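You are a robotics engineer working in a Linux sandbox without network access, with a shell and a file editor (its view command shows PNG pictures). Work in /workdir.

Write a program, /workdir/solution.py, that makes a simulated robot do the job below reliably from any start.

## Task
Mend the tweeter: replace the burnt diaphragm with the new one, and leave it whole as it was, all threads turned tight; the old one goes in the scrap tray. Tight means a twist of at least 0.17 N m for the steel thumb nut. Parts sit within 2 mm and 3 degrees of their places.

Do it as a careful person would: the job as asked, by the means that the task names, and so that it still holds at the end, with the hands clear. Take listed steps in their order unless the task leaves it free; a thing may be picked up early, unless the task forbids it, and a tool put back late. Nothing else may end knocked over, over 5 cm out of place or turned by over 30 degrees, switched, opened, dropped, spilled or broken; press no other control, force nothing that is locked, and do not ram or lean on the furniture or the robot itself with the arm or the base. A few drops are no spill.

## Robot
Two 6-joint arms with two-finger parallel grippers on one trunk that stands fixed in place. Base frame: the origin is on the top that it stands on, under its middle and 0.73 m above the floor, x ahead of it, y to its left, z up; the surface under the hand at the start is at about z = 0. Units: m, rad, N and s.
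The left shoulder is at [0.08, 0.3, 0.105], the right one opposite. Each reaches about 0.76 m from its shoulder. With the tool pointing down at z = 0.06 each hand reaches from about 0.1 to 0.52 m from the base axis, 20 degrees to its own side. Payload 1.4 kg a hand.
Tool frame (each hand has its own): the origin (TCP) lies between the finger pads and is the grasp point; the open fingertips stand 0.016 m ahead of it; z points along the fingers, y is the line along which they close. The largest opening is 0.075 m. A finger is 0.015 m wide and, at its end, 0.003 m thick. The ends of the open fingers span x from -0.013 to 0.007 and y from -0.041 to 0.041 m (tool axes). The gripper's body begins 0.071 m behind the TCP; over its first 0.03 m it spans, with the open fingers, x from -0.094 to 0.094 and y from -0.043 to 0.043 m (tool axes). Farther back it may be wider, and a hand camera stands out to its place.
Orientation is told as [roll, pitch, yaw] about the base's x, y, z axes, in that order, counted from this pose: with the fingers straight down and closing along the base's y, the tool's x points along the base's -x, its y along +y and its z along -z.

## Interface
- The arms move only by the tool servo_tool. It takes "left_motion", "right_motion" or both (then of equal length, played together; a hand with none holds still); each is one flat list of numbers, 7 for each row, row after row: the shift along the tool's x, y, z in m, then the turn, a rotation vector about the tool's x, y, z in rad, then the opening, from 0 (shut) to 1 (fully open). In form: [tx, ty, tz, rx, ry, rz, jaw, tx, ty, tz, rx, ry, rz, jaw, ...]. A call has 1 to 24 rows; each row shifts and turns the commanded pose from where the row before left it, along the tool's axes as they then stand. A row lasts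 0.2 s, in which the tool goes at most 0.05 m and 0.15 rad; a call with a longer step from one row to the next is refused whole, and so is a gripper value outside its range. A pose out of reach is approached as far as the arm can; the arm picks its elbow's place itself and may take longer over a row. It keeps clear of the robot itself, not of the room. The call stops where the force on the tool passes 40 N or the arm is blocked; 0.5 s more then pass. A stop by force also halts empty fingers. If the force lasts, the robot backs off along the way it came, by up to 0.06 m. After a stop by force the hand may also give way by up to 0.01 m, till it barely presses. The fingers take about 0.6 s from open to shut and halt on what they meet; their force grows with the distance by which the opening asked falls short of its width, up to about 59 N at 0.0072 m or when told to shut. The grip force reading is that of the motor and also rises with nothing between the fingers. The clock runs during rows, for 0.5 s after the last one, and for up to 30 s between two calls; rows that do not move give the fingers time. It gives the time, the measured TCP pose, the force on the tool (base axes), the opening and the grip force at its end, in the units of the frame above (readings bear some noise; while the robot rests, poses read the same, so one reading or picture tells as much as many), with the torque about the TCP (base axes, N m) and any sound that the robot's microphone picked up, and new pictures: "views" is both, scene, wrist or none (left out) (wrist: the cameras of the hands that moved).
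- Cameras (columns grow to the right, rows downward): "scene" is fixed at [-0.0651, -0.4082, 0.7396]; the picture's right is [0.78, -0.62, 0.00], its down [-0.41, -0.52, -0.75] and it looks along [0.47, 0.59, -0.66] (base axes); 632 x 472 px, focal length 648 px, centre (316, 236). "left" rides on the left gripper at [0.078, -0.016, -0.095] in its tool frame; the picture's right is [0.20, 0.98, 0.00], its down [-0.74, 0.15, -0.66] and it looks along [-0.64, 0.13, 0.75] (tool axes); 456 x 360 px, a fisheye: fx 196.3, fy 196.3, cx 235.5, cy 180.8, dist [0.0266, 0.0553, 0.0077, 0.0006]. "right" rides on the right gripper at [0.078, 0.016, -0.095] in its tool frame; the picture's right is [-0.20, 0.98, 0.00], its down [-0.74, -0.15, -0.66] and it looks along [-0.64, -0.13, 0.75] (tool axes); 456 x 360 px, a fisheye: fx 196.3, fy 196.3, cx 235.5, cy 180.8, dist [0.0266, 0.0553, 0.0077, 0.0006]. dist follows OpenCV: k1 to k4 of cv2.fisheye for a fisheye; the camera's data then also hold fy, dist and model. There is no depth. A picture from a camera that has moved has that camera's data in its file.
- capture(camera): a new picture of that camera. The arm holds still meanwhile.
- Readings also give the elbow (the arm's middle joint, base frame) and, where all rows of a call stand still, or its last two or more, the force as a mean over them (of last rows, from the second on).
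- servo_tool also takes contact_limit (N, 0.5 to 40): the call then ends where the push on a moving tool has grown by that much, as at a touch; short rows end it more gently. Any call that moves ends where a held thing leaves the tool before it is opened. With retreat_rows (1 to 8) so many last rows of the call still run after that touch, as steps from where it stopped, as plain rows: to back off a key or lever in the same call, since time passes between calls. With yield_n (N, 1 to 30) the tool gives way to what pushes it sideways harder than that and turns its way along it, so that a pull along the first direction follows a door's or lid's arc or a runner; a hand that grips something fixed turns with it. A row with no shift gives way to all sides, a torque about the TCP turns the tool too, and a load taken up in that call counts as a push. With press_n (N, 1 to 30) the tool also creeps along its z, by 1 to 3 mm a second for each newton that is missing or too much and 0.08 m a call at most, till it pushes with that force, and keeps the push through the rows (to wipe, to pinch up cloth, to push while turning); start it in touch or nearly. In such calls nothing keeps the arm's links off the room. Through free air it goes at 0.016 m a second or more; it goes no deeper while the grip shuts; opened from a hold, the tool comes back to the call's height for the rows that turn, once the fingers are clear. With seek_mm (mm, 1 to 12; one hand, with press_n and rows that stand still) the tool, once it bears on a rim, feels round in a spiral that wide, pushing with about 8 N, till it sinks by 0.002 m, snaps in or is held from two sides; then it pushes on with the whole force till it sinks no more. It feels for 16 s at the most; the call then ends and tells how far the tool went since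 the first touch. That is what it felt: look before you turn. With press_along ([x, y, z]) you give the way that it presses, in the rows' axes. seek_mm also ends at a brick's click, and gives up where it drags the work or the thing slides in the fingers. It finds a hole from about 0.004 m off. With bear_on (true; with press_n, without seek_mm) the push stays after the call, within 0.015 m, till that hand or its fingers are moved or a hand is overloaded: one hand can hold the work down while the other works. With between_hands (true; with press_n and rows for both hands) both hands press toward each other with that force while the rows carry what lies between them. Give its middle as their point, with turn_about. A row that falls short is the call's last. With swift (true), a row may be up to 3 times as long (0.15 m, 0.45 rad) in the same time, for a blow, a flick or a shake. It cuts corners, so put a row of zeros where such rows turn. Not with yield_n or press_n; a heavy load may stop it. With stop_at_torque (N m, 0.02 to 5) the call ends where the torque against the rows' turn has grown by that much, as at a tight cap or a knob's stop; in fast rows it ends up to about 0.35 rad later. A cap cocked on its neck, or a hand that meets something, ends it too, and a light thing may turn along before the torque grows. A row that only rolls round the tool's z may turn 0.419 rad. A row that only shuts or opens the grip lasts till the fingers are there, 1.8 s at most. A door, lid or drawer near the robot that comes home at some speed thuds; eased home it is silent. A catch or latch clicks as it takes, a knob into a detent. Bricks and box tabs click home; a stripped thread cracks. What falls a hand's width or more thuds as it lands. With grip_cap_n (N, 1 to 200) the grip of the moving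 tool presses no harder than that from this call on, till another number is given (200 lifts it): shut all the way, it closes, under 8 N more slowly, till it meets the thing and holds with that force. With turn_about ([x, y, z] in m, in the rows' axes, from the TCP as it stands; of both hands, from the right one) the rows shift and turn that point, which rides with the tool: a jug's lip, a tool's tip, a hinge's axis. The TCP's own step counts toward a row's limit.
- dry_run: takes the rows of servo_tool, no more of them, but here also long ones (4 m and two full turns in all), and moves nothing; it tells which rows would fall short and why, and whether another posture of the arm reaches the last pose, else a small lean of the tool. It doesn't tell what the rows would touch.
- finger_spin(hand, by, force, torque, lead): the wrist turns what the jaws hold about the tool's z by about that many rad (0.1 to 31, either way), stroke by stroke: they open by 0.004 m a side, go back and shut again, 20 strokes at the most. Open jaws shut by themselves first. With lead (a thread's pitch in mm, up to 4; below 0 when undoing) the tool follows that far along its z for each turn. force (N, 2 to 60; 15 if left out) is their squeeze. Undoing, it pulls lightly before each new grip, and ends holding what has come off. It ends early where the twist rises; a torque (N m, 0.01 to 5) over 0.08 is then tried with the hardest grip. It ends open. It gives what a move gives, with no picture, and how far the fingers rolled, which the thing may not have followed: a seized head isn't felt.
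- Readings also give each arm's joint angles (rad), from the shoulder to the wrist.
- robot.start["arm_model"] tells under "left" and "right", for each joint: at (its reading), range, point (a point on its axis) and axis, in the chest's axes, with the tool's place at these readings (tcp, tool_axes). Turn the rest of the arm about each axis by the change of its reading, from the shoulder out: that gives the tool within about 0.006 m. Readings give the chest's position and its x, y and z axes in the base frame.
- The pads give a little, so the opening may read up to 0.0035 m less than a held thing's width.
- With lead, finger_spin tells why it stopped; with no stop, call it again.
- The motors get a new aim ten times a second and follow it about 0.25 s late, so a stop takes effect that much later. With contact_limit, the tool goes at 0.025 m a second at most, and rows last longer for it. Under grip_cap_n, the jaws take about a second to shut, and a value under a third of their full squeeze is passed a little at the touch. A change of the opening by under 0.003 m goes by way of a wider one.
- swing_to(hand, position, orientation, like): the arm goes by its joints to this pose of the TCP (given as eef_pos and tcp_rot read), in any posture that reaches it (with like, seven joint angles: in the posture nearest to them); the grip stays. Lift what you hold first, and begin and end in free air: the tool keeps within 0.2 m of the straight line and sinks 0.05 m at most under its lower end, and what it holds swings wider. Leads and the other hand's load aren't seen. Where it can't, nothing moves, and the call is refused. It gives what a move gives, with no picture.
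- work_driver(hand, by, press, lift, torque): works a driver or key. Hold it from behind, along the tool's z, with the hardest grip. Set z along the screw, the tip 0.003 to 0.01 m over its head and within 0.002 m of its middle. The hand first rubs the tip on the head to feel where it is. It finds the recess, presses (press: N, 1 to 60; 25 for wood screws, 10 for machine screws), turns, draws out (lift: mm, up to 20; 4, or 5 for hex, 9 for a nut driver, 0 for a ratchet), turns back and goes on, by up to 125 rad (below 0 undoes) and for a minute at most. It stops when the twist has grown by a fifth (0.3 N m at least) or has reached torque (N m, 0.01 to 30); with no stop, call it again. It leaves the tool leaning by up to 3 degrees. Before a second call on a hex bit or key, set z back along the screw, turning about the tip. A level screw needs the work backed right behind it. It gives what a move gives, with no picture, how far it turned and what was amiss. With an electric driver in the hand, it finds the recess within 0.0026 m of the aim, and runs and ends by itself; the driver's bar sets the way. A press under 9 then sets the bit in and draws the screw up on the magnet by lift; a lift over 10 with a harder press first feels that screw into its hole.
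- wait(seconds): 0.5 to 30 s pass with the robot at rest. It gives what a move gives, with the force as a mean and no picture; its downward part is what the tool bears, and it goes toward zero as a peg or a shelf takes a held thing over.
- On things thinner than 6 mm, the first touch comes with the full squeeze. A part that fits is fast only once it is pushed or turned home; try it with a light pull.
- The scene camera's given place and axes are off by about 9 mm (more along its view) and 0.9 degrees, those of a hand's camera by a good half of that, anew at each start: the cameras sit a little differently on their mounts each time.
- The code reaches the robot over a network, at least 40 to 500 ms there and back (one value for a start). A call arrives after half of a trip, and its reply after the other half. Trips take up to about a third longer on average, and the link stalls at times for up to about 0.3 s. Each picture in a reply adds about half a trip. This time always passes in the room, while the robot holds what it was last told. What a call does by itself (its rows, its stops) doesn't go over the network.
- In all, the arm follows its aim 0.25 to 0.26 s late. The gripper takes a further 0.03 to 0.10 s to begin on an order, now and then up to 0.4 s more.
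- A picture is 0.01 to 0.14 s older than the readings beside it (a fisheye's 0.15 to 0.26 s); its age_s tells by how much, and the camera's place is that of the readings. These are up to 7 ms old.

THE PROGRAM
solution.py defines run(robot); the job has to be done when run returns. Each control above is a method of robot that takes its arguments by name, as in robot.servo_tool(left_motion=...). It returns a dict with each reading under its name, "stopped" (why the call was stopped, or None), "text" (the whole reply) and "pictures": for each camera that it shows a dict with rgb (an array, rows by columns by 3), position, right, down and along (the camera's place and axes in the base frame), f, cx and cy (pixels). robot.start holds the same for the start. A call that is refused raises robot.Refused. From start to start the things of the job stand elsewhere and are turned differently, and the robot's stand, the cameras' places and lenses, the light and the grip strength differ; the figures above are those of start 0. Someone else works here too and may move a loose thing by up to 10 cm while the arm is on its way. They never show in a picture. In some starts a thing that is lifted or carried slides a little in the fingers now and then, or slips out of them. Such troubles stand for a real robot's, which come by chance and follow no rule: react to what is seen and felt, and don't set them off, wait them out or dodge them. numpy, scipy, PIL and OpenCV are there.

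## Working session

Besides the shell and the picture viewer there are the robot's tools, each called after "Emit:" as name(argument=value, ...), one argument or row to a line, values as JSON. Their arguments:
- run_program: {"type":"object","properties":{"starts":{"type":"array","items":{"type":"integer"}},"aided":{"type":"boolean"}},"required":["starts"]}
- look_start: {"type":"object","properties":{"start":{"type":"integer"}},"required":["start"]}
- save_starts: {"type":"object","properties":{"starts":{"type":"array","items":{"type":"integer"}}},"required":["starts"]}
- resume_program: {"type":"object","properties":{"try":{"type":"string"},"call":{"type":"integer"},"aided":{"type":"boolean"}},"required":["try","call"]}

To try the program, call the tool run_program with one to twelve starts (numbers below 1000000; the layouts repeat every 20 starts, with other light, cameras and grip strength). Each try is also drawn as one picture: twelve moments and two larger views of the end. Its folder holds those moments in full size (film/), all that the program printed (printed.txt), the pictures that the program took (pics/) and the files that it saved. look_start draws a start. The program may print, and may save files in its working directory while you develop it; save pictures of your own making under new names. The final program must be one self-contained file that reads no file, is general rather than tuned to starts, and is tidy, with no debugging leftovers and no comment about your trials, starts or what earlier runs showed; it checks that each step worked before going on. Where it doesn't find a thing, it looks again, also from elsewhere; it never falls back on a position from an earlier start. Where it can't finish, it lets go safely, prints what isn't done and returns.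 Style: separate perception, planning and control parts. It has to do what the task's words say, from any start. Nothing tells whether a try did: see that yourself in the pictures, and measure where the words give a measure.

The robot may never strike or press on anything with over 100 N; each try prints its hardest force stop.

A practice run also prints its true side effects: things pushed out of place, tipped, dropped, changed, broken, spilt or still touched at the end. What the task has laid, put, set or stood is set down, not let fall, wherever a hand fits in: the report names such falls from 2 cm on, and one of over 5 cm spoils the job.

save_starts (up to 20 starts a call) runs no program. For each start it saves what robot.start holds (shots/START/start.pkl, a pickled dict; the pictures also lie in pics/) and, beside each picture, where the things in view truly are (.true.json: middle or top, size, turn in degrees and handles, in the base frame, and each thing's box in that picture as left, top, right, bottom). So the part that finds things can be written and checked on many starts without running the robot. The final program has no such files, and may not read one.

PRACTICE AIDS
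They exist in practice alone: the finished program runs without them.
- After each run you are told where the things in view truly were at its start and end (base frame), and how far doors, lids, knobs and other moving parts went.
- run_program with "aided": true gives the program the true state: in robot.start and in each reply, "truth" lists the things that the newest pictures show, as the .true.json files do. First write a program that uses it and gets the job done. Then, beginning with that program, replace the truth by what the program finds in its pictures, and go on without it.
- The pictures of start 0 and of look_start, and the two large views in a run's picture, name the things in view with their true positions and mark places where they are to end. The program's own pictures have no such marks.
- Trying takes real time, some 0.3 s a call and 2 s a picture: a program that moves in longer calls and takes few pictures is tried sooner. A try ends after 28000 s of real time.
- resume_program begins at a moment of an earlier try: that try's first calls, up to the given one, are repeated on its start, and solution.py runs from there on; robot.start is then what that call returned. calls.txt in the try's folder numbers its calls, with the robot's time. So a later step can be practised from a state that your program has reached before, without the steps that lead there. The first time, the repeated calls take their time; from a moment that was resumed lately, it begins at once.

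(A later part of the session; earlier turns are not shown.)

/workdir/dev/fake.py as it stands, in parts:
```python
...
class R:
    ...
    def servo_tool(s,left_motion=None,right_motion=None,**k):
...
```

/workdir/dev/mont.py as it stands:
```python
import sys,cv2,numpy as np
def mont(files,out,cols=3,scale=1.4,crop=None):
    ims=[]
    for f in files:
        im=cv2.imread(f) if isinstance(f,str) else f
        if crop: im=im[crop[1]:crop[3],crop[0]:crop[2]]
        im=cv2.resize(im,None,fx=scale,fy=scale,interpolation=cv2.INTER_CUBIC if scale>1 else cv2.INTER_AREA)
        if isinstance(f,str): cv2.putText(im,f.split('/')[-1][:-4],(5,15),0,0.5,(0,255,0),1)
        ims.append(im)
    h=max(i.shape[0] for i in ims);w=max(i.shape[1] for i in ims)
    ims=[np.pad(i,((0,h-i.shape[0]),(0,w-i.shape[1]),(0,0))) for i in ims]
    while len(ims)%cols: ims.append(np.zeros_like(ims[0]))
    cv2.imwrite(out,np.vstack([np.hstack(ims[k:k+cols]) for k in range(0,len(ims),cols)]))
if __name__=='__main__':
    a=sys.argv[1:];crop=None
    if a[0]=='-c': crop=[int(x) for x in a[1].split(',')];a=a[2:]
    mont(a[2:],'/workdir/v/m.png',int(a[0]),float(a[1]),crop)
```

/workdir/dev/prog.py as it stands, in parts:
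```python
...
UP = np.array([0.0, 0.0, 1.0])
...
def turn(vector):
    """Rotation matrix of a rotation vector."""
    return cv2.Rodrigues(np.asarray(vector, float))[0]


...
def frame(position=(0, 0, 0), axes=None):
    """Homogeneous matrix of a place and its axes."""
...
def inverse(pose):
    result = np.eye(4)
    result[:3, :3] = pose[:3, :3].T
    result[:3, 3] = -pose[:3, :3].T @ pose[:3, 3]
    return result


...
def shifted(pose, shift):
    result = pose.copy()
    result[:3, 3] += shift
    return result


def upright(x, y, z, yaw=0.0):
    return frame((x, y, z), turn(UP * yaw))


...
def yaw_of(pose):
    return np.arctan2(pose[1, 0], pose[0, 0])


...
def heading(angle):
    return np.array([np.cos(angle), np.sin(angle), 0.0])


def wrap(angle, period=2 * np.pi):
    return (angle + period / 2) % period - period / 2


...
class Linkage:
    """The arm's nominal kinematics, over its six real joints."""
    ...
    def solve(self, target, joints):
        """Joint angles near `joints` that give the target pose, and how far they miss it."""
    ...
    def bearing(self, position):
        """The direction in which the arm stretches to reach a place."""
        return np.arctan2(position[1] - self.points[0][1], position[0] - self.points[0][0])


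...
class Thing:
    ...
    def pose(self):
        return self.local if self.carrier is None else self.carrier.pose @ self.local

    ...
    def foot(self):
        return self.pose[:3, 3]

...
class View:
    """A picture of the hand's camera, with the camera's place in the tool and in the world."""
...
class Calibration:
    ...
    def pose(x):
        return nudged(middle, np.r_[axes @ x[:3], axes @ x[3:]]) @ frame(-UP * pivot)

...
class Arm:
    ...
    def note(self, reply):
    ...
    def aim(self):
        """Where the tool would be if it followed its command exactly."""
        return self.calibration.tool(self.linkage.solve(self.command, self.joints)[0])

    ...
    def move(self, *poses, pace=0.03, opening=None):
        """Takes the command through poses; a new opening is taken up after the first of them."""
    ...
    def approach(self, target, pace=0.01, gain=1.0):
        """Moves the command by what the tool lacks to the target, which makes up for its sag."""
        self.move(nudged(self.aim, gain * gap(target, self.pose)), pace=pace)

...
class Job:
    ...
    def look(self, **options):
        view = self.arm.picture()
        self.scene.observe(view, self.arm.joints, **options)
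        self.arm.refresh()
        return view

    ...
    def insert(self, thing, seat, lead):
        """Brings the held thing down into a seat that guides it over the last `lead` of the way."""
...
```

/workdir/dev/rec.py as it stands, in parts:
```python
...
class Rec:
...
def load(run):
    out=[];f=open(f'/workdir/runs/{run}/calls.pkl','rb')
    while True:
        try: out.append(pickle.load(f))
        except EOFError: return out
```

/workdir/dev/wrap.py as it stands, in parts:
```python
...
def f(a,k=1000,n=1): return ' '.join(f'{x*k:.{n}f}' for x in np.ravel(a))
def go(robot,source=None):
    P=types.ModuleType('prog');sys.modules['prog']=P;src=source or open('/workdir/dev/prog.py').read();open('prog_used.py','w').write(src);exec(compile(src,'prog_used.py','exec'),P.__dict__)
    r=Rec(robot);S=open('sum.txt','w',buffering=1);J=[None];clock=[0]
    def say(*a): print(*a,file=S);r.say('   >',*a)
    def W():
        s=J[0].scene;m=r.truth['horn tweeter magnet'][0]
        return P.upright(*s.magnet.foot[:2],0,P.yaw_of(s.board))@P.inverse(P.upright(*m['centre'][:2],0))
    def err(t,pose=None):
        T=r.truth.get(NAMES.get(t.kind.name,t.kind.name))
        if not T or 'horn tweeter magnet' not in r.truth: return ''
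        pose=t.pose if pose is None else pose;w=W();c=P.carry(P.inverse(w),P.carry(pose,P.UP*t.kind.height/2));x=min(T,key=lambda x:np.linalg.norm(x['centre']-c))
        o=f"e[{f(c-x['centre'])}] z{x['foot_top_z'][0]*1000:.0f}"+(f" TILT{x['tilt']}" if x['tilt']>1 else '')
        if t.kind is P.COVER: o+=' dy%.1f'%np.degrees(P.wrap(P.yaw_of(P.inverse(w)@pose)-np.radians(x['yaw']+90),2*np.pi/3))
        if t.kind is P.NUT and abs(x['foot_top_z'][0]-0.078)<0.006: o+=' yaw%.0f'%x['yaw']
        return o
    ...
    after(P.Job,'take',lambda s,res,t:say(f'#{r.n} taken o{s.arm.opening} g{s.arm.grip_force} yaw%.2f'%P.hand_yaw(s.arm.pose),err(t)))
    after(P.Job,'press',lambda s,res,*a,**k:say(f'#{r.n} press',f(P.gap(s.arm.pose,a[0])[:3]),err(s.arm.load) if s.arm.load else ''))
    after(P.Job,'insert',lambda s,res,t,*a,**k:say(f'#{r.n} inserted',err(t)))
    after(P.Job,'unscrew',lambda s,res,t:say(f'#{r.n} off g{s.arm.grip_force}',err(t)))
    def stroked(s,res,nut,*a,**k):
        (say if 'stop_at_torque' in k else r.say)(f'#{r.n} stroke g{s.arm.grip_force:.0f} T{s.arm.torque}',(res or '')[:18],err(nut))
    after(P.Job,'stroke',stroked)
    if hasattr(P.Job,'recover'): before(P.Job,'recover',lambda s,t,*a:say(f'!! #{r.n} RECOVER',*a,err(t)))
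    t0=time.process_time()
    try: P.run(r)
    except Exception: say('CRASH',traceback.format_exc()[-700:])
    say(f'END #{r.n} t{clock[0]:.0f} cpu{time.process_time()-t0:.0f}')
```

View /workdir/v/m.png

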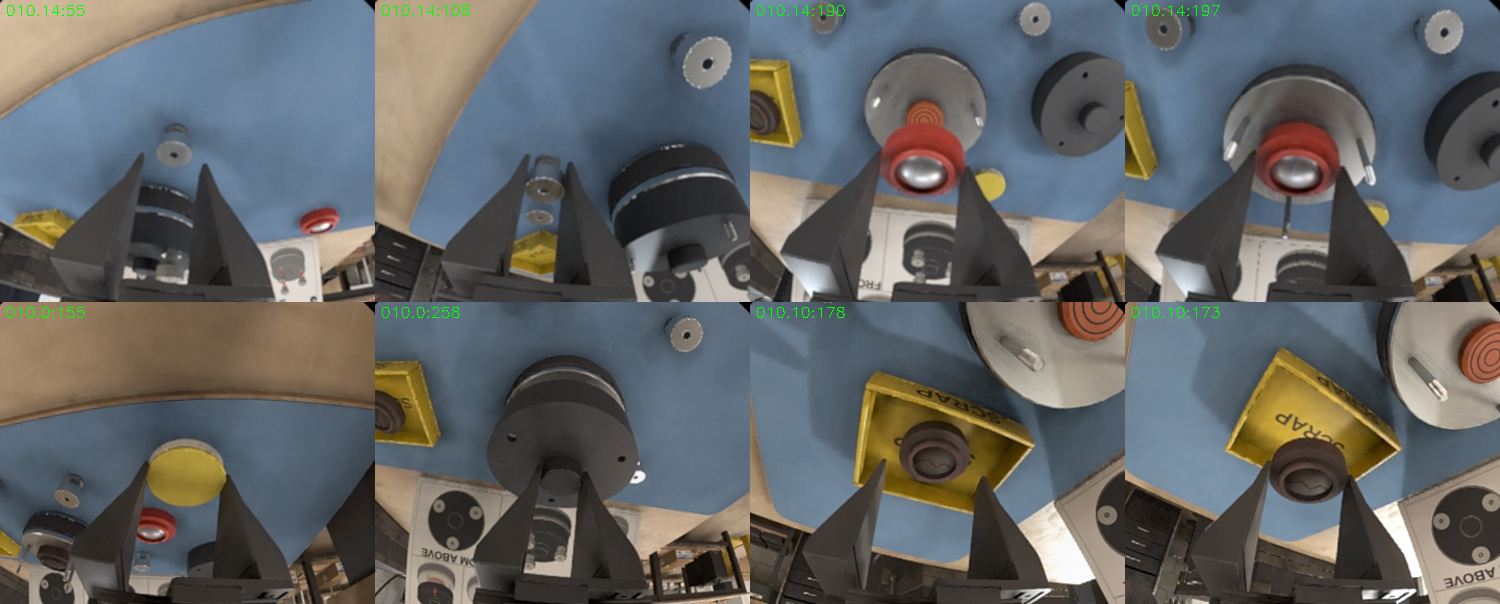

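```bash
cd /workdir; python3 - <<'E'
import sys;sys.path.insert(0,'dev')
from rec import load
import numpy as np,prog as P
from scipy.spatial.transform import Rotation
np.set_printoptions(precision=3,suppress=True,linewidth=170)
L=load('010_start10');K=P.Linkage(L[0][2],'left')
for n in (171,172,174,175,177,179):
    r=L[n][2];print(n,r['left_joint angles'],r['left_eef_pos'],r['left_ft_force'])
r=L[177][2];T=P.frame(r['left_eef_pos'],Rotation.from_euler('xyz',r['left_tcp_rot']).as_matrix()@P.TOOL_DOWN);q=np.array(r['left_joint angles'])[K.used]
for row in np.reshape(L[179][1]['left_motion'],(-1,7))[:7]:
    T=T@P.frame(row[:3],P.turn(row[3:6]));q,m=K.solve(T,q);print(T[:3,3],q,round(m,4))
for run in ('010_start0','010_start14','010_start18','010_start10'):
    A=np.array([(r['left_joint angles'][3],np.hypot(*r['left_ft_force'][:2])) for nm,kw,r in load(run) if nm=='servo_tool'])
    print(run,[(a,round(A[(A[:,0]>=a)&(A[:,0]<b),1].max(initial=0))) for a,b in ((0,.5),(.5,.65),(.65,.8),(.8,1),(1,1.4),(1.4,3))])
E
```

```text
171 [0.625, 0.459, 0.0, 1.405, 1.155, 1.618, 0.604] [0.3601, 0.0627, 0.0843] [-5.4, 4.3, -3.2]
172 [0.876, 0.78, 0.0, 0.892, 1.232, 1.482, -0.175] [0.3554, -0.0657, 0.0841] [3.7, -3.7, 1.1]
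174 [0.892, 0.906, 0.0, 0.663, 1.405, 1.463, -0.426] [0.3579, -0.0681, 0.0834] [8.2, -8.4, 3.7]
175 [0.892, 0.887, 0.0, 0.864, 1.244, 1.463, -0.429] [0.357, -0.0669, 0.0423] [3.0, -4.0, 3.4]
177 [0.89, 0.89, 0.0, 0.764, 1.337, 1.463, -0.429] [0.3563, -0.0656, 0.0656] [-1.6, 2.1, -1.3]
179 [0.885, 0.901, 0.0, 0.869, 1.292, 1.463, -0.442] [0.3513, -0.0546, 0.0359] [-7.3, 7.2, -2.1]
[ 0.369 -0.08   0.095] [ 0.888  0.937  0.563  1.407  1.46  -0.43 ] 0.0
[ 0.355 -0.063  0.055] [ 0.889  0.885  0.817  1.306  1.46  -0.43 ] 0.0
[ 0.341 -0.046  0.016] [ 0.889  0.891  0.97   1.246  1.459 -0.43 ] 0.0
[ 0.326 -0.029 -0.024] [ 0.889  0.93   1.075  1.203  1.459 -0.43 ] 0.0
[ 0.312 -0.012 -0.064] [ 0.889  0.996  1.141  1.172  1.459 -0.43 ] 0.0
[ 0.298  0.005 -0.103] [ 0.89   1.086  1.172  1.151  1.458 -0.43 ] 0.0
[ 0.284  0.023 -0.143] [ 0.89   1.199  1.166  1.145  1.458 -0.43 ] 0.0
010_start0 [(0, 11), (0.5, 9), (0.65, 8), (0.8, 0), (1, 10), (1.4, 7)]
010_start14 [(0, 0), (0.5, 5), (0.65, 3), (0.8, 5), (1, 10), (1.4, 7)]
010_start18 [(0, 0), (0.5, 5), (0.65, 0), (0.8, 0), (1, 9), (1.4, 8)]
010_start10 [(0, 0), (0.5, 0), (0.65, 12), (0.8, 10), (1, 12), (1.4, 8)]
```

View /workdir/runs/010_start10/film.png

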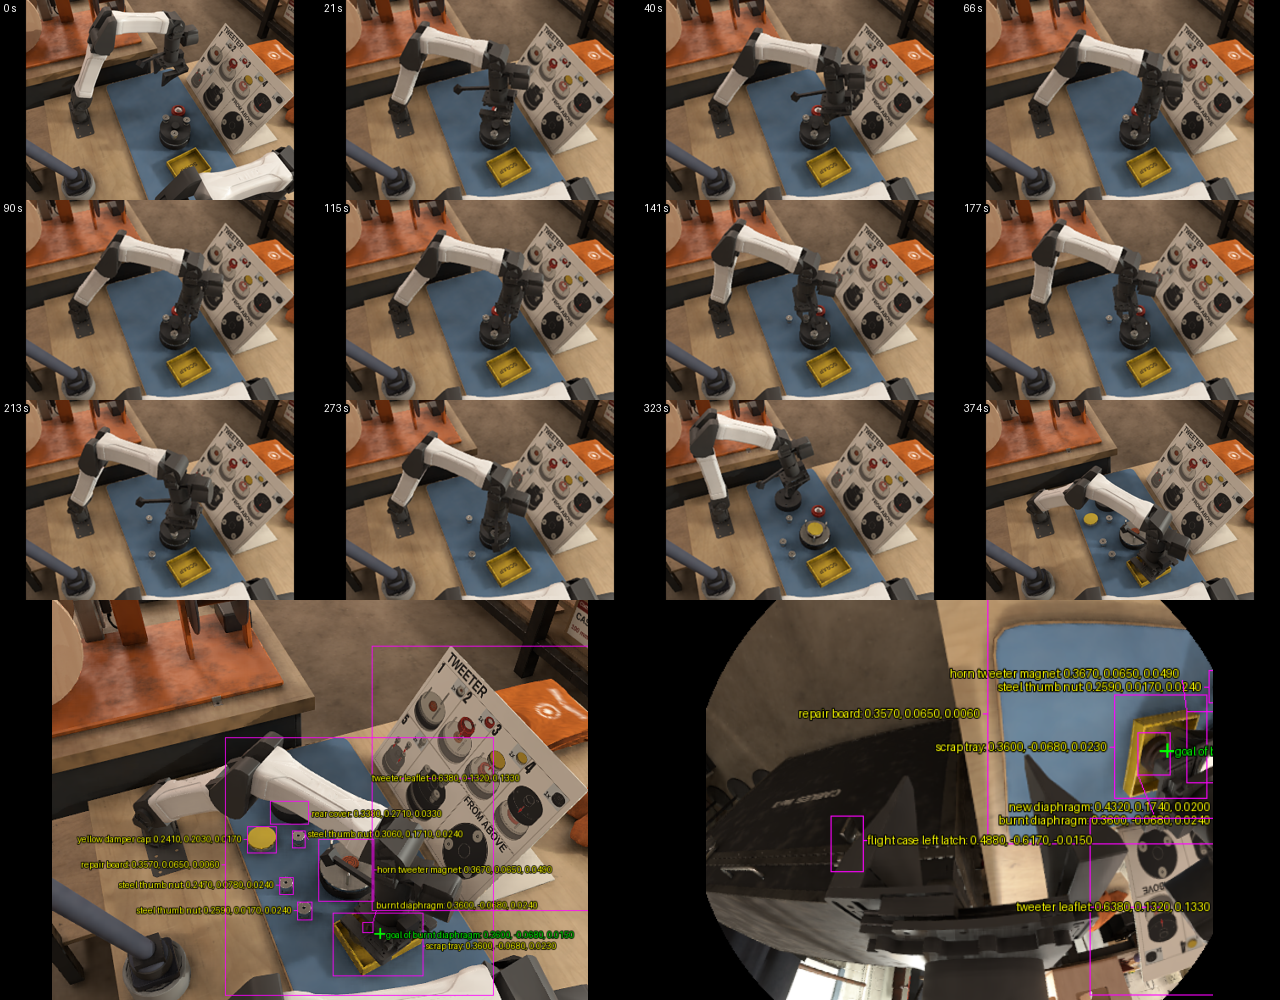

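```bash
cd /workdir; cat > dev/jl.py <<'E'
import sys;sys.path.insert(0,'/workdir/dev')
from rec import load
import numpy as np,prog as P
from scipy.spatial.transform import Rotation
np.set_printoptions(precision=1,suppress=True,linewidth=190)
def series(run):
    L=load(run);K=P.Linkage(L[0][2],'left');pose=lambda r:P.frame(r['left_eef_pos'],Rotation.from_euler('xyz',r['left_tcp_rot']).as_matrix()@P.TOOL_DOWN)
    T=pose(L[0][2]);q=c=K.home;out=[]
    for n,(nm,kw,r) in enumerate(L):
        if nm!='servo_tool' or 'left_motion' not in kw: continue
        rows=np.reshape(kw['left_motion'],(-1,7));C=[c]
        for row in rows: T=T@P.frame(row[:3],P.turn(row[3:6]));C.append(K.solve(T,C[-1])[0])
        q1=K.solve(pose(r),np.array(r['left_joint angles'])[K.used])[0]
        out.append(dict(n=n,q=q1,dq=q1-q,c=C[-1],dc=C[-1]-c,lag=C[-1]-q1,rows=len(rows),g=r['left_grip_force'],o=r['left_opening'],C=np.array(C)))
        if r['stopped']: T=pose(r);C[-1]=q1
        q,c=q1,C[-1]
    return out
if __name__=='__main__':
    for o in series(sys.argv[1]):
        if int(sys.argv[2])<=o['n']<=int(sys.argv[3]): print(o['n'],o['rows'],'dc',o['dc'][:5]*1e3,'dq',o['dq'][:5]*1e3,'lag',o['lag']*1e3)
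E
python3 dev/jl.py 010_start0 218 262
```

```text
218 13 dc [  318.6   725.6 -1101.1   386.8    62.2] dq [  320.    724.5 -1111.8   395.2    63.7] lag [ 1.1  1.7  9.  -9.6  1.2 -0.4]
220 2 dc [  1.6   8.6  17.3 -13.7  -4.4] dq [ -2.2   5.5  17.5 -12.1  -4.2] lag [  4.9   4.8   8.7 -11.2   1.    0.1]
221 2 dc [ 3.8  2.8  0.1 -1.7 -0.2] dq [ 5.2  0.1  2.6 -3.5  2.4] lag [ 3.6  7.5  6.3 -9.4 -1.5 -1.4]
223 4 dc [   1.3   -8.8  126.  -122.5    2.6] dq [   2.4    1.8  123.6 -120.2   -1.4] lag [  2.5  -3.    8.6 -11.7   2.4  -2. ]
224 2 dc [ -1.1 -12.3   4.9  -3.1   4. ] dq [ 0.8 -6.8  5.6 -6.7  6.2] lag [ 0.6 -8.5  7.9 -8.1  0.2 -2.5]
225 2 dc [-1.5 -4.3 -0.7  3.  -1.8] dq [-1.9 -4.9  0.8  0.6 -1.1] lag [ 1.  -7.9  6.4 -5.7 -0.4 -2.7]
227 2 dc [ -1.1   4.8 -13.4  15.1  -2.8] dq [ 0.6 -0.7 -8.6 14.3  0. ] lag [-0.6 -2.4  1.6 -5.  -3.2 -4.3]
228 2 dc [-1.3  4.4 -3.8  0.6 -2.3] dq [-0.1  0.9 -1.7  0.8 -0. ] lag [-1.9  1.1 -0.6 -5.2 -5.5 -5.4]
229 2 dc [-1.2  3.7 -2.5 -0.  -2.3] dq [-4.  -1.1 -2.3  0.5 -7.3] lag [ 0.9  5.9 -0.8 -5.8 -0.5 -3.6]
230 2 dc [ 1.5  3.4 -0.5 -0.3  2.7] dq [ 2.4  0.3  2.2 -2.1  2.3] lag [-0.   9.  -3.5 -4.  -0.  -3. ]
231 4 dc [  0.2   6.6  33.3 -36.1   2.2] dq [ -1.1   6.4  27.3 -32.2  -1.4] lag [ 1.3  9.3  2.4 -7.9  3.6 -0.8]
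232 2 dc [0. 0. 0. 0. 0.] dq [ 0.4 -0.7  1.5 -4.3  0.4] lag [ 1.  10.   0.9 -3.6  3.1 -1.8]
233 4 dc [ -0.3  -0.7 -81.1  81.8  -0. ] dq [ -1.1   0.1 -70.1  72.    1. ] lag [  1.8   9.2 -10.1   6.2   2.1  -2.2]
235 12 dc [-617.8 -171.   255.4 -238.1  -53.9] dq [-616.6 -164.4  236.2 -219.5  -49.3] lag [  0.6   2.7   9.1 -12.3  -2.5  -1. ]
237 3 dc [  0.7  10.4  62.6 -72.9  -1.2] dq [ -0.2   6.7  58.  -68.7   0.7] lag [  1.6   6.3  13.7 -16.6  -4.4  -2.5]
239 2 dc [ 0.7  3.5  4.8 -5.4 -3.2] dq [  0.8   3.9   8.8 -10.9  -7. ] lag [  1.5   6.    9.7 -11.1  -0.7   0. ]
240 2 dc [-0.  -0.5 -2.9  4.3  3. ] dq [2.5 0.4 0.5 0.1 2.1] lag [-1.   5.   6.3 -6.9  0.2  1.6]
241 2 dc [-2.  -0.8 -3.3  4.2  1.3] dq [-2.6  0.9 -0.3  2.4  0.3] lag [-0.4  3.3  3.3 -5.2  1.2  1.9]
242 2 dc [ 0.1 -1.1 -2.3  1.7  0.8] dq [0. 0. 0. 0. 0.] lag [-0.3  2.2  0.9 -3.5  2.   2.3]
243 3 dc [  0.    8.8  58.4 -70.2   1.3] dq [  1.2   3.7  51.5 -61.2   0.2] lag [ -1.5   7.3   7.9 -12.5   3.1  -3. ]
245 2 dc [-0.3  4.6  6.5 -8.5  0.9] dq [-0.8  5.6  3.  -6.4  1.7] lag [ -1.    6.3  11.4 -14.5   2.4  -7.6]
246 2 dc [0. 0. 0. 0. 0.] dq [-1.2  2.2 -0.7  0.5 -1.1] lag [  0.2   4.1  12.1 -15.    3.4  -4.6]
248 4 dc [  0.1  -9.  -44.6  53.6   0. ] dq [  1.4  -0.7 -22.2  44.    1.6] lag [ -1.1  -4.1 -10.4  -5.4   1.9  -6.1]
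249 13 dc [ 652.    72.2 -435.6  414.1  139.5] dq [ 647.6   79.8 -449.1  419.5  136.2] lag [  3.3 -11.7   3.2 -10.8   5.1   6.7]
251 2 dc [  5.6 -19.6  45.9 -42.8   7.9] dq [  2.5  -6.4  38.9 -35.7   7.7] lag [  6.4 -24.9  10.2 -17.9   5.3   5.4]
252 2 dc [  3.1 -12.9   6.4  -6.9   0.1] dq [  1.9 -16.1   7.5  -7.6  -0.3] lag [  7.6 -21.8   9.1 -17.2   5.7   1.5]
254 5 dc [   3.9  -15.   142.7 -126.3    1.6] dq [   7.5  -20.5  152.7 -133.6    4.5] lag [  3.9 -16.3  -0.9  -9.9   2.8  -0.1]
255 2 dc [ -3.7   7.  -11.9   7.7  -2.8] dq [-2.2 -1.  -5.3  2.  -2.2] lag [ 2.5 -8.3 -7.5 -4.2  2.2  0.4]
256 2 dc [-1.1  6.3 -5.2  4.6 -0.5] dq [ 0.   2.9 -4.3  5.1  1.3] lag [ 1.3 -4.8 -8.4 -4.6  0.3 -0.9]
257 2 dc [-1.2  4.  -1.7  0.5 -1.6] dq [ 0.1  1.1  0.1 -1.2  0. ] lag [  0.1  -1.9 -10.3  -2.9  -1.3  -1.9]
259 2 dc [-1.2 -2.8  7.4 -8.1  1.8] dq [ 0.3  0.6  0.3 -0.2  0.9] lag [ -1.4  -5.3  -3.2 -10.8  -0.3  -4.6]
260 2 dc [-1.2 -2.7  5.6 -6.3  0.7] dq [-1.1  0.2 -0.6  0.4 -0. ] lag [ -1.6  -8.1   3.1 -17.5   0.4  -6.7]
261 2 dc [-0.4 -2.8  6.1 -6.7  0.7] dq [-0.8 -0.5  1.5 -1.1 -0.2] lag [ -1.2 -10.4   7.7 -23.1   1.3  -8. ]
262 8 dc [   0.8   -3.9  102.4 -102.5    1.2] dq [ -0.6 -37.8  73.1 -82.4   2.9] lag [  0.2  23.6  37.1 -43.2  -0.4  -2.9]
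```

```bash
cd /workdir; python3 - <<'E'
import sys;sys.path.insert(0,'dev')
from rec import load
import numpy as np,prog as P,cv2
from mont import mont
o=[]
for run,ns in (('010_start14',(187,190,197)),('010_start0',(194,201))):
    L=load(run)
    for n in ns:
        v=P.View(L[n][2]['pictures']['left'],0.054,np.eye(4));b=np.s_[85:215,165:305]
        o.append(np.vstack([cv2.resize(x,None,fx=2,fy=2,interpolation=cv2.INTER_NEAREST) for x in (v.rgb[b][...,::-1].astype(np.uint8),cv2.applyColorMap(np.clip(v.cues['red'][1][b]*255,0,255).astype(np.uint8),cv2.COLORMAP_JET))]))
cv2.imwrite('v/m.png',np.hstack(o))
E
```

```text
(no output)
```

View /workdir/v/m.png

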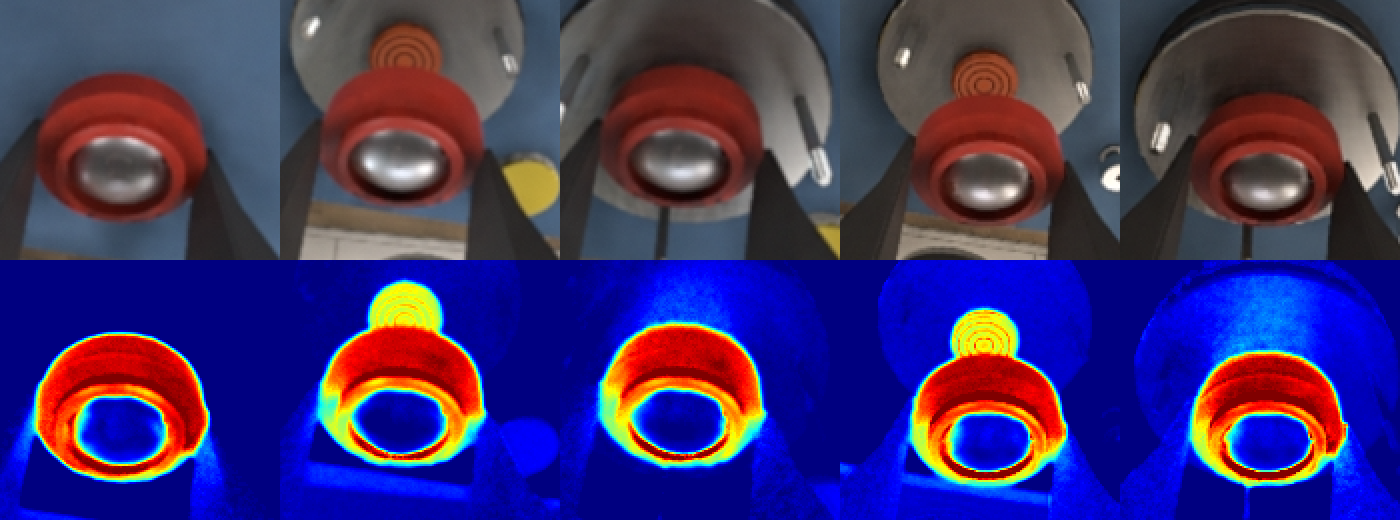

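```bash
cd /workdir; python3 - <<'E'
p='dev/wrap.py';s=open(p).read()
s=s.replace("def go(robot,source=None):","def go(robot,source=None,resume=None,hook=None):").replace("r=Rec(robot);","r=Rec(robot,resume);")
s=s.replace("    t0=time.process_time()\n","    if hook: hook(P,r,say,err)\n    t0=time.process_time()\n")
s=s.replace("say('CRASH',traceback.format_exc()[-700:])","say('CRASH',' | '.join(l.strip() for l in traceback.format_exc().split('\\n') if 'prog_used' in l or 'solution' in l or l[:1] not in ' T')[-500:],repr(sys.exc_info()[1]))")
open(p,'w').write(s)
E
cat > solution.py <<'E'
import sys; sys.path.insert(0,'/workdir/dev')
import wrap, numpy as np
from wrap import f
def hook(P,r,say,err):
    old=P.Job.check_grip
    def check(s,thing):
        old(s,thing)
        if r.n>=253: trials(s,thing);raise SystemExit
    P.Job.check_grip=check
    def trials(s,t):
        a=s.arm;UP=P.UP;m=s.scene.magnet
        def hand(z,o=(0,0)): return P.upright(m.foot[0]+o[0]*1e-3,m.foot[1]+o[1]*1e-3,z,P.yaw_of(m.pose))@P.inverse(t.local)
        def tell(): return '(%s|%s)'%(f((t.foot-m.foot)[:2]),f(t.foot[2]))
        for k,(o,mode) in enumerate((((0,0),''),((0,0),''),((1,0),'w'),((0,1),'w'),((-1,0),'w'),((0,-1),'w'),((1.5,1.5),'w'),((-2,0),'w'),((0,-2.5),'w'),((2.5,0),'w'),((-2,2),'s'),((0,-3),'s'))):
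            a.approach(hand(0.084,o));s.look();out=[]
            for z in (0.079,0.075,0.072,0.069,0.066,0.063,0.060,0.057):
                a.approach(hand(z,o),pace=0.003);out.append(tell())
                if z==0.072: s.look()
                if t.foot[2]>z+0.004: break
            s.look();say('TRIAL',o,*out,'->',tell(),err(t),'F',a.robot.wait(seconds=0.5)['left_ft_force'])
            if t.foot[2]>0.0605 and mode=='w':
                mid=a.aim;b=a.linkage.bearing(m.foot);u,v=P.heading(b),P.heading(b+1.571);out=[]
                for rad in (0.003,0.0045,0.006,0.0075):
                    for half in (0,1):
                        a.move(*[P.shifted(mid,rad*(u*np.cos(x)+0.7*v*np.sin(x))) for x in (np.arange(1,7)+6*half)*np.pi/6]);out.append(tell())
                    if t.foot[2]<0.0605: break
                say('   wiggle',*out,err(t))
            if t.foot[2]>0.0605 and mode=='s':
                rep=r.servo_tool(left_motion=[0,0,0,0,0,0,a.asked/0.075]*3,press_n=6,seek_mm=5,press_along=[float(x) for x in a.pose[:3,:3].T@-UP]);a.note(rep);a.command=a.read
                say('   seek',tell(),err(t),rep['clock'],[l for l in rep['text'].split('\n') if not l.startswith(('left','right','chest','clock'))])
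            if k in (0,1,3) and t.foot[2]<0.0605:
                out=[]
                for d in (0.054,0.05,0.047,0.044,0.041): a.move(P.shifted(a.aim,UP*(hand(d)[2,3]-a.aim[2,3])),pace=0.004);out.append(tell())
                say('   down',*out,err(t))
            here=(t.foot-m.foot)[:2]*1000
            for z in (0.055,0.064,0.076):
                if z>t.foot[2]+0.003: a.approach(hand(z,here),pace=0.006)
def run(robot):
    try: wrap.go(robot,open('/workdir/runs/010_start0/prog_used.py').read(),('010_start0',253),hook)
    except SystemExit: pass
E
sed -n 252,255p runs/010_start0/calls.txt | cut -c1-120
```

```text
252 502.3 s servo_tool
253 502.5 s capture
254 504.8 s servo_tool
255 505.9 s servo_tool
```

Emit:
resume_program(
  try="010_start0",
  call=253,
  aided=true,
)

```text
start 0: the program ran to its end; ended at 839 s after 220 calls; force stops 0; side effects: hd cover is still touched; picture: runs/011_start0/film.png
truly, at the start (base frame, m): new diaphragm middle [0.337, 0.199, 0.02], turned 57.0 degrees; rear cover middle [0.367, 0.065, 0.069], turned -90.0 degrees; steel thumb nut middle [0.41, 0.065, 0.089], turned -90.0 degrees; steel thumb nut middle [0.346, 0.102, 0.089], turned -90.0 degrees; steel thumb nut middle [0.346, 0.028, 0.089], turned -90.0 degrees; scrap tray top [0.387, -0.145, 0.015], turned -90.0 degrees; scrap tray middle [0.387, -0.145, 0.023], turned -90.0 degrees; horn tweeter magnet middle [0.367, 0.065, 0.049], turned -90.0 degrees; repair board middle [0.357, 0.065, 0.006], turned -90.0 degrees; tweeter leaflet middle [0.643, 0.049, 0.133], turned -91.0 degrees; flight case left latch middle [0.488, -0.617, -0.015], turned to 0.0 degrees (shut 0.0, open 70.0); cable reeler crank middle [0.306, 0.68, 0.312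], turned to 0.0 degrees (shut 0.0, open 360.0)
truly, at the end (base frame, m): rear cover middle [0.366, 0.062, 0.085], turned -90.0 degrees; steel thumb nut middle [0.265, 0.131, 0.024], turned -120.0 degrees; steel thumb nut middle [0.258, 0.02, 0.024], turned 93.0 degrees; steel thumb nut middle [0.425, 0.169, 0.024], turned -2.0 degrees; burnt diaphragm middle [0.4, -0.141, 0.024], turned -179.0 degrees; scrap tray top [0.385, -0.141, 0.015], turned -89.0 degrees; horn tweeter magnet middle [0.367, 0.065, 0.049], turned -90.0 degrees; repair board middle [0.357, 0.065, 0.006], turned -90.0 degrees; scrap tray middle [0.385, -0.141, 0.023], turned -89.0 degrees; tweeter leaflet middle [0.643, 0.049, 0.133], turned -91.0 degrees; flight case left latch middle [0.488, -0.617, -0.015], turned to 0.0 degrees (shut 0.0, open 70.0)
truly, parts that move: flight case left latch turns from 0 (shut) to 70 (open) degrees: 0 at the start, 0 to 0 on the way, 0 at the end; cable reeler crank turns from 0 (shut) to 360 (open) degrees: 0 at the start, 0 to 0 on the way, 0 at the end
```

```bash
cd /workdir; sed -n '/^#253/,$p' runs/011_start0/sum.txt | cut -c1-520; grep -c . runs/011_start0/calls.txt; sed -n 250,256p runs/011_start0/calls.txt
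```

```text
#253 held 29/51+2/2 d[0.1 -0.1 -0.1|-0.1 0.1 -0.0] e[-0.5 -0.3 0.7] z97 dy0.3
TRIAL (0, 0) (0.0 -0.2|79.4) (0.7 0.0|75.8) (-0.4 -0.5|74.1) (-1.1 -1.0|69.3) (-0.0 -0.4|66.9) (0.8 0.3|62.1) (-0.5 0.7|58.9) (0.3 0.3|56.6) -> (0.3 0.3|56.2) e[0.4 0.2 0.2] z55 dy-0.2 F [2.7, -0.9, -0.8]
   down (-0.0 0.8|52.2) (0.4 0.6|51.6) (-0.6 -0.0|47.4) (-0.4 0.1|47.2) (-0.2 0.2|46.5) e[0.7 0.3 -0.5] z47 dy-0.2
TRIAL (0, 0) (1.0 0.4|81.9) (-0.5 -0.1|74.7) (-0.6 0.2|72.0) (0.1 0.2|65.9) (0.4 -0.5|65.4) (-0.0 -0.1|63.2) (-0.5 -0.6|61.9) (0.2 0.2|57.3) -> (-0.4 -0.3|57.1) e[0.6 -0.3 0.1] z57 dy-0.0 F [1.3, -1.0, -1.5]
   down (-0.3 0.0|52.0) (-0.4 -0.4|51.7) (0.1 -0.3|50.8) (0.2 -0.5|50.6) (0.0 -0.5|46.5) e[0.7 -0.3 -0.5] z47 dy-0.1
TRIAL (1, 0) (1.4 -0.8|83.2) -> (1.5 -1.0|83.1) e[0.4 0.2 0.1] z82 dy0.0 F [1.1, -0.6, -0.8]
   wiggle (-0.3 1.7|78.2) (3.9 -0.9|81.5) (-1.5 3.6|78.2) (4.7 -1.9|80.7) (-1.3 4.5|78.6) (5.3 -3.5|81.0) (-2.3 5.4|78.7) (5.3 -3.9|80.0) e[1.3 0.1 0.0] z79 dy-0.1
TRIAL (0, 1) (-1.2 2.2|81.0) (0.8 2.2|75.6) (0.2 1.2|71.4) (0.7 0.4|69.0) (-0.2 1.4|65.2) (-0.1 1.0|63.7) (0.2 0.7|63.4) (0.8 0.6|58.1) -> (0.7 0.3|58.4) e[0.6 -0.5 0.4] z58 dy-0.3 F [0.3, 0.1, -1.6]
   down (0.5 0.5|53.8) (0.3 0.1|51.7) (0.6 0.1|51.7) (0.4 -0.1|51.5) (1.8 -0.3|50.2) e[1.4 -1.0 -0.8] z48 TILT3 dy-0.4
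TRIAL (-1, 0) (-1.1 -0.0|80.5) (-1.6 0.0|75.0) (-1.9 0.2|72.9) (-1.6 0.2|70.6) (-0.2 -0.4|69.0) (0.8 -0.9|61.5) (0.8 -0.8|60.5) (0.7 -0.4|55.7) -> (0.9 -0.4|55.8) e[1.8 -0.4 0.8] z52 TILT4 dy-0.2 F [1.5, -0.5, 0.1]
TRIAL (0, -1) (-0.5 -0.9|78.3) (-0.4 -1.7|75.5) (0.2 -1.5|71.8) (-0.5 -1.4|69.2) (-0.8 -0.7|66.1) (-0.1 -1.3|65.7) (0.9 -1.0|64.5) -> (1.0 -1.1|64.8) e[1.8 -0.0 -0.2] z61 TILT3 dy-0.1 F [0.8, -1.6, 1.2]
   wiggle (1.0 -0.3|57.6) (1.7 -0.6|59.7) e[1.8 0.3 0.7] z55 TILT4 dy0.1
TRIAL (1.5, 1.5) (2.2 1.1|80.3) (2.0 2.0|74.4) (0.9 2.5|72.0) (2.9 1.0|70.4) (1.5 1.6|65.6) (1.3 1.4|65.3) (1.8 0.4|63.5) (2.1 0.9|62.2) -> (2.6 1.2|62.9) e[0.4 -0.7 -0.1] z63 dy-0.1 F [2.1, -1.6, 4.1]
   wiggle (2.8 1.3|63.2) (2.8 1.2|62.7) (3.1 0.9|63.9) (3.9 0.7|62.5) (4.4 0.0|63.6) (5.9 -0.2|62.7) (3.9 0.2|63.3) (8.0 -1.1|62.7) e[1.6 -0.2 -0.3] z62 dy0.1
TRIAL (-2, 0) (-3.5 0.4|79.7) (-1.6 -0.1|75.7) (-2.3 0.0|73.5) (-2.4 0.2|70.1) (-1.2 -0.4|65.0) (-0.8 -0.0|63.9) (-1.9 -0.9|62.8) (-1.5 -0.5|62.7) -> (-1.6 -0.4|63.0) e[0.2 -0.2 0.0] z63 dy-0.2 F [2.3, -2.8, 4.1]
   wiggle (-1.1 -0.1|63.0) (-0.8 -0.5|62.3) (-0.7 0.0|52.4) (0.6 -0.7|54.3) e[0.8 -0.8 0.3] z53 dy-0.1
TRIAL (0, -2.5) (0.3 -3.1|82.7) (-1.2 -2.6|72.1) (-0.4 -2.1|71.8) (-0.0 -2.9|68.6) (-0.8 -2.4|67.2) (0.5 -3.4|67.1) -> (0.4 -3.5|67.2) e[0.3 -0.4 0.2] z67 dy-0.2 F [0.5, 0.2, -1.4]
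   wiggle (-0.3 -0.8|62.7) (2.5 -3.7|63.8) (-0.7 -0.1|61.8) (4.8 -4.1|63.5) (-0.5 0.3|63.1) (3.6 -4.6|64.3) (-2.5 2.4|63.4) (2.6 -5.0|63.2) e[0.6 0.9 0.2] z62 dy-0.4
TRIAL (2.5, 0) (2.7 -0.6|81.3) (2.4 0.4|77.6) (2.4 0.8|71.3) (2.8 -0.8|69.3) (2.2 1.4|65.4) (2.8 -0.3|64.7) (3.1 -0.5|63.0) (3.2 -0.7|62.5) -> (4.2 0.5|62.9) e[1.0 -0.4 -0.1] z63 dy-0.9 F [2.1, -2.1, 4.2]
   wiggle (4.3 0.4|63.2) (4.5 0.5|62.8) (5.6 -0.3|63.6) (6.8 -0.5|62.8) (6.7 -0.8|63.7) (9.1 -0.9|63.1) (5.9 -0.7|63.7) (8.9 -1.3|62.8) e[1.6 0.5 -0.2] z62 dy0.2
TRIAL (-2, 2) (-4.4 1.4|79.6) (-2.0 1.6|75.2) (-2.8 1.7|72.1) (-2.6 1.7|69.2) (-1.6 2.3|67.7) (-2.0 2.1|64.3) (-1.5 2.2|63.0) (-0.0 0.2|55.5) -> (0.2 0.2|55.9) e[1.0 -0.7 -0.1] z55 dy-0.1 F [-0.3, 0.0, -1.7]
TRIAL (0, -3) (0.2 -2.5|80.5) (-0.4 -2.6|72.8) (-1.2 -4.3|71.5) (-0.8 -3.4|69.4) (0.7 -2.1|64.9) (-0.1 -2.9|64.5) (0.9 -3.8|63.1) (1.0 -3.4|62.5) -> (1.0 -3.9|63.0) e[0.7 0.2 0.0] z63 dy-0.3 F [2.0, -2.1, 2.8]
   seek (1.2 -4.2|62.4) e[1.7 0.3 -1.7] z61 TILT3 dy0.3 837.0 ['the left tool went since the first touch: [-0.0026, 0.0016, 0.0005]']
473
250 493.9 s capture
251 495.5 s servo_tool
252 496.7 s servo_tool
253 496.9 s capture
254 528.3 s servo_tool
255 528.6 s capture
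256 530.2 s servo_tool
```

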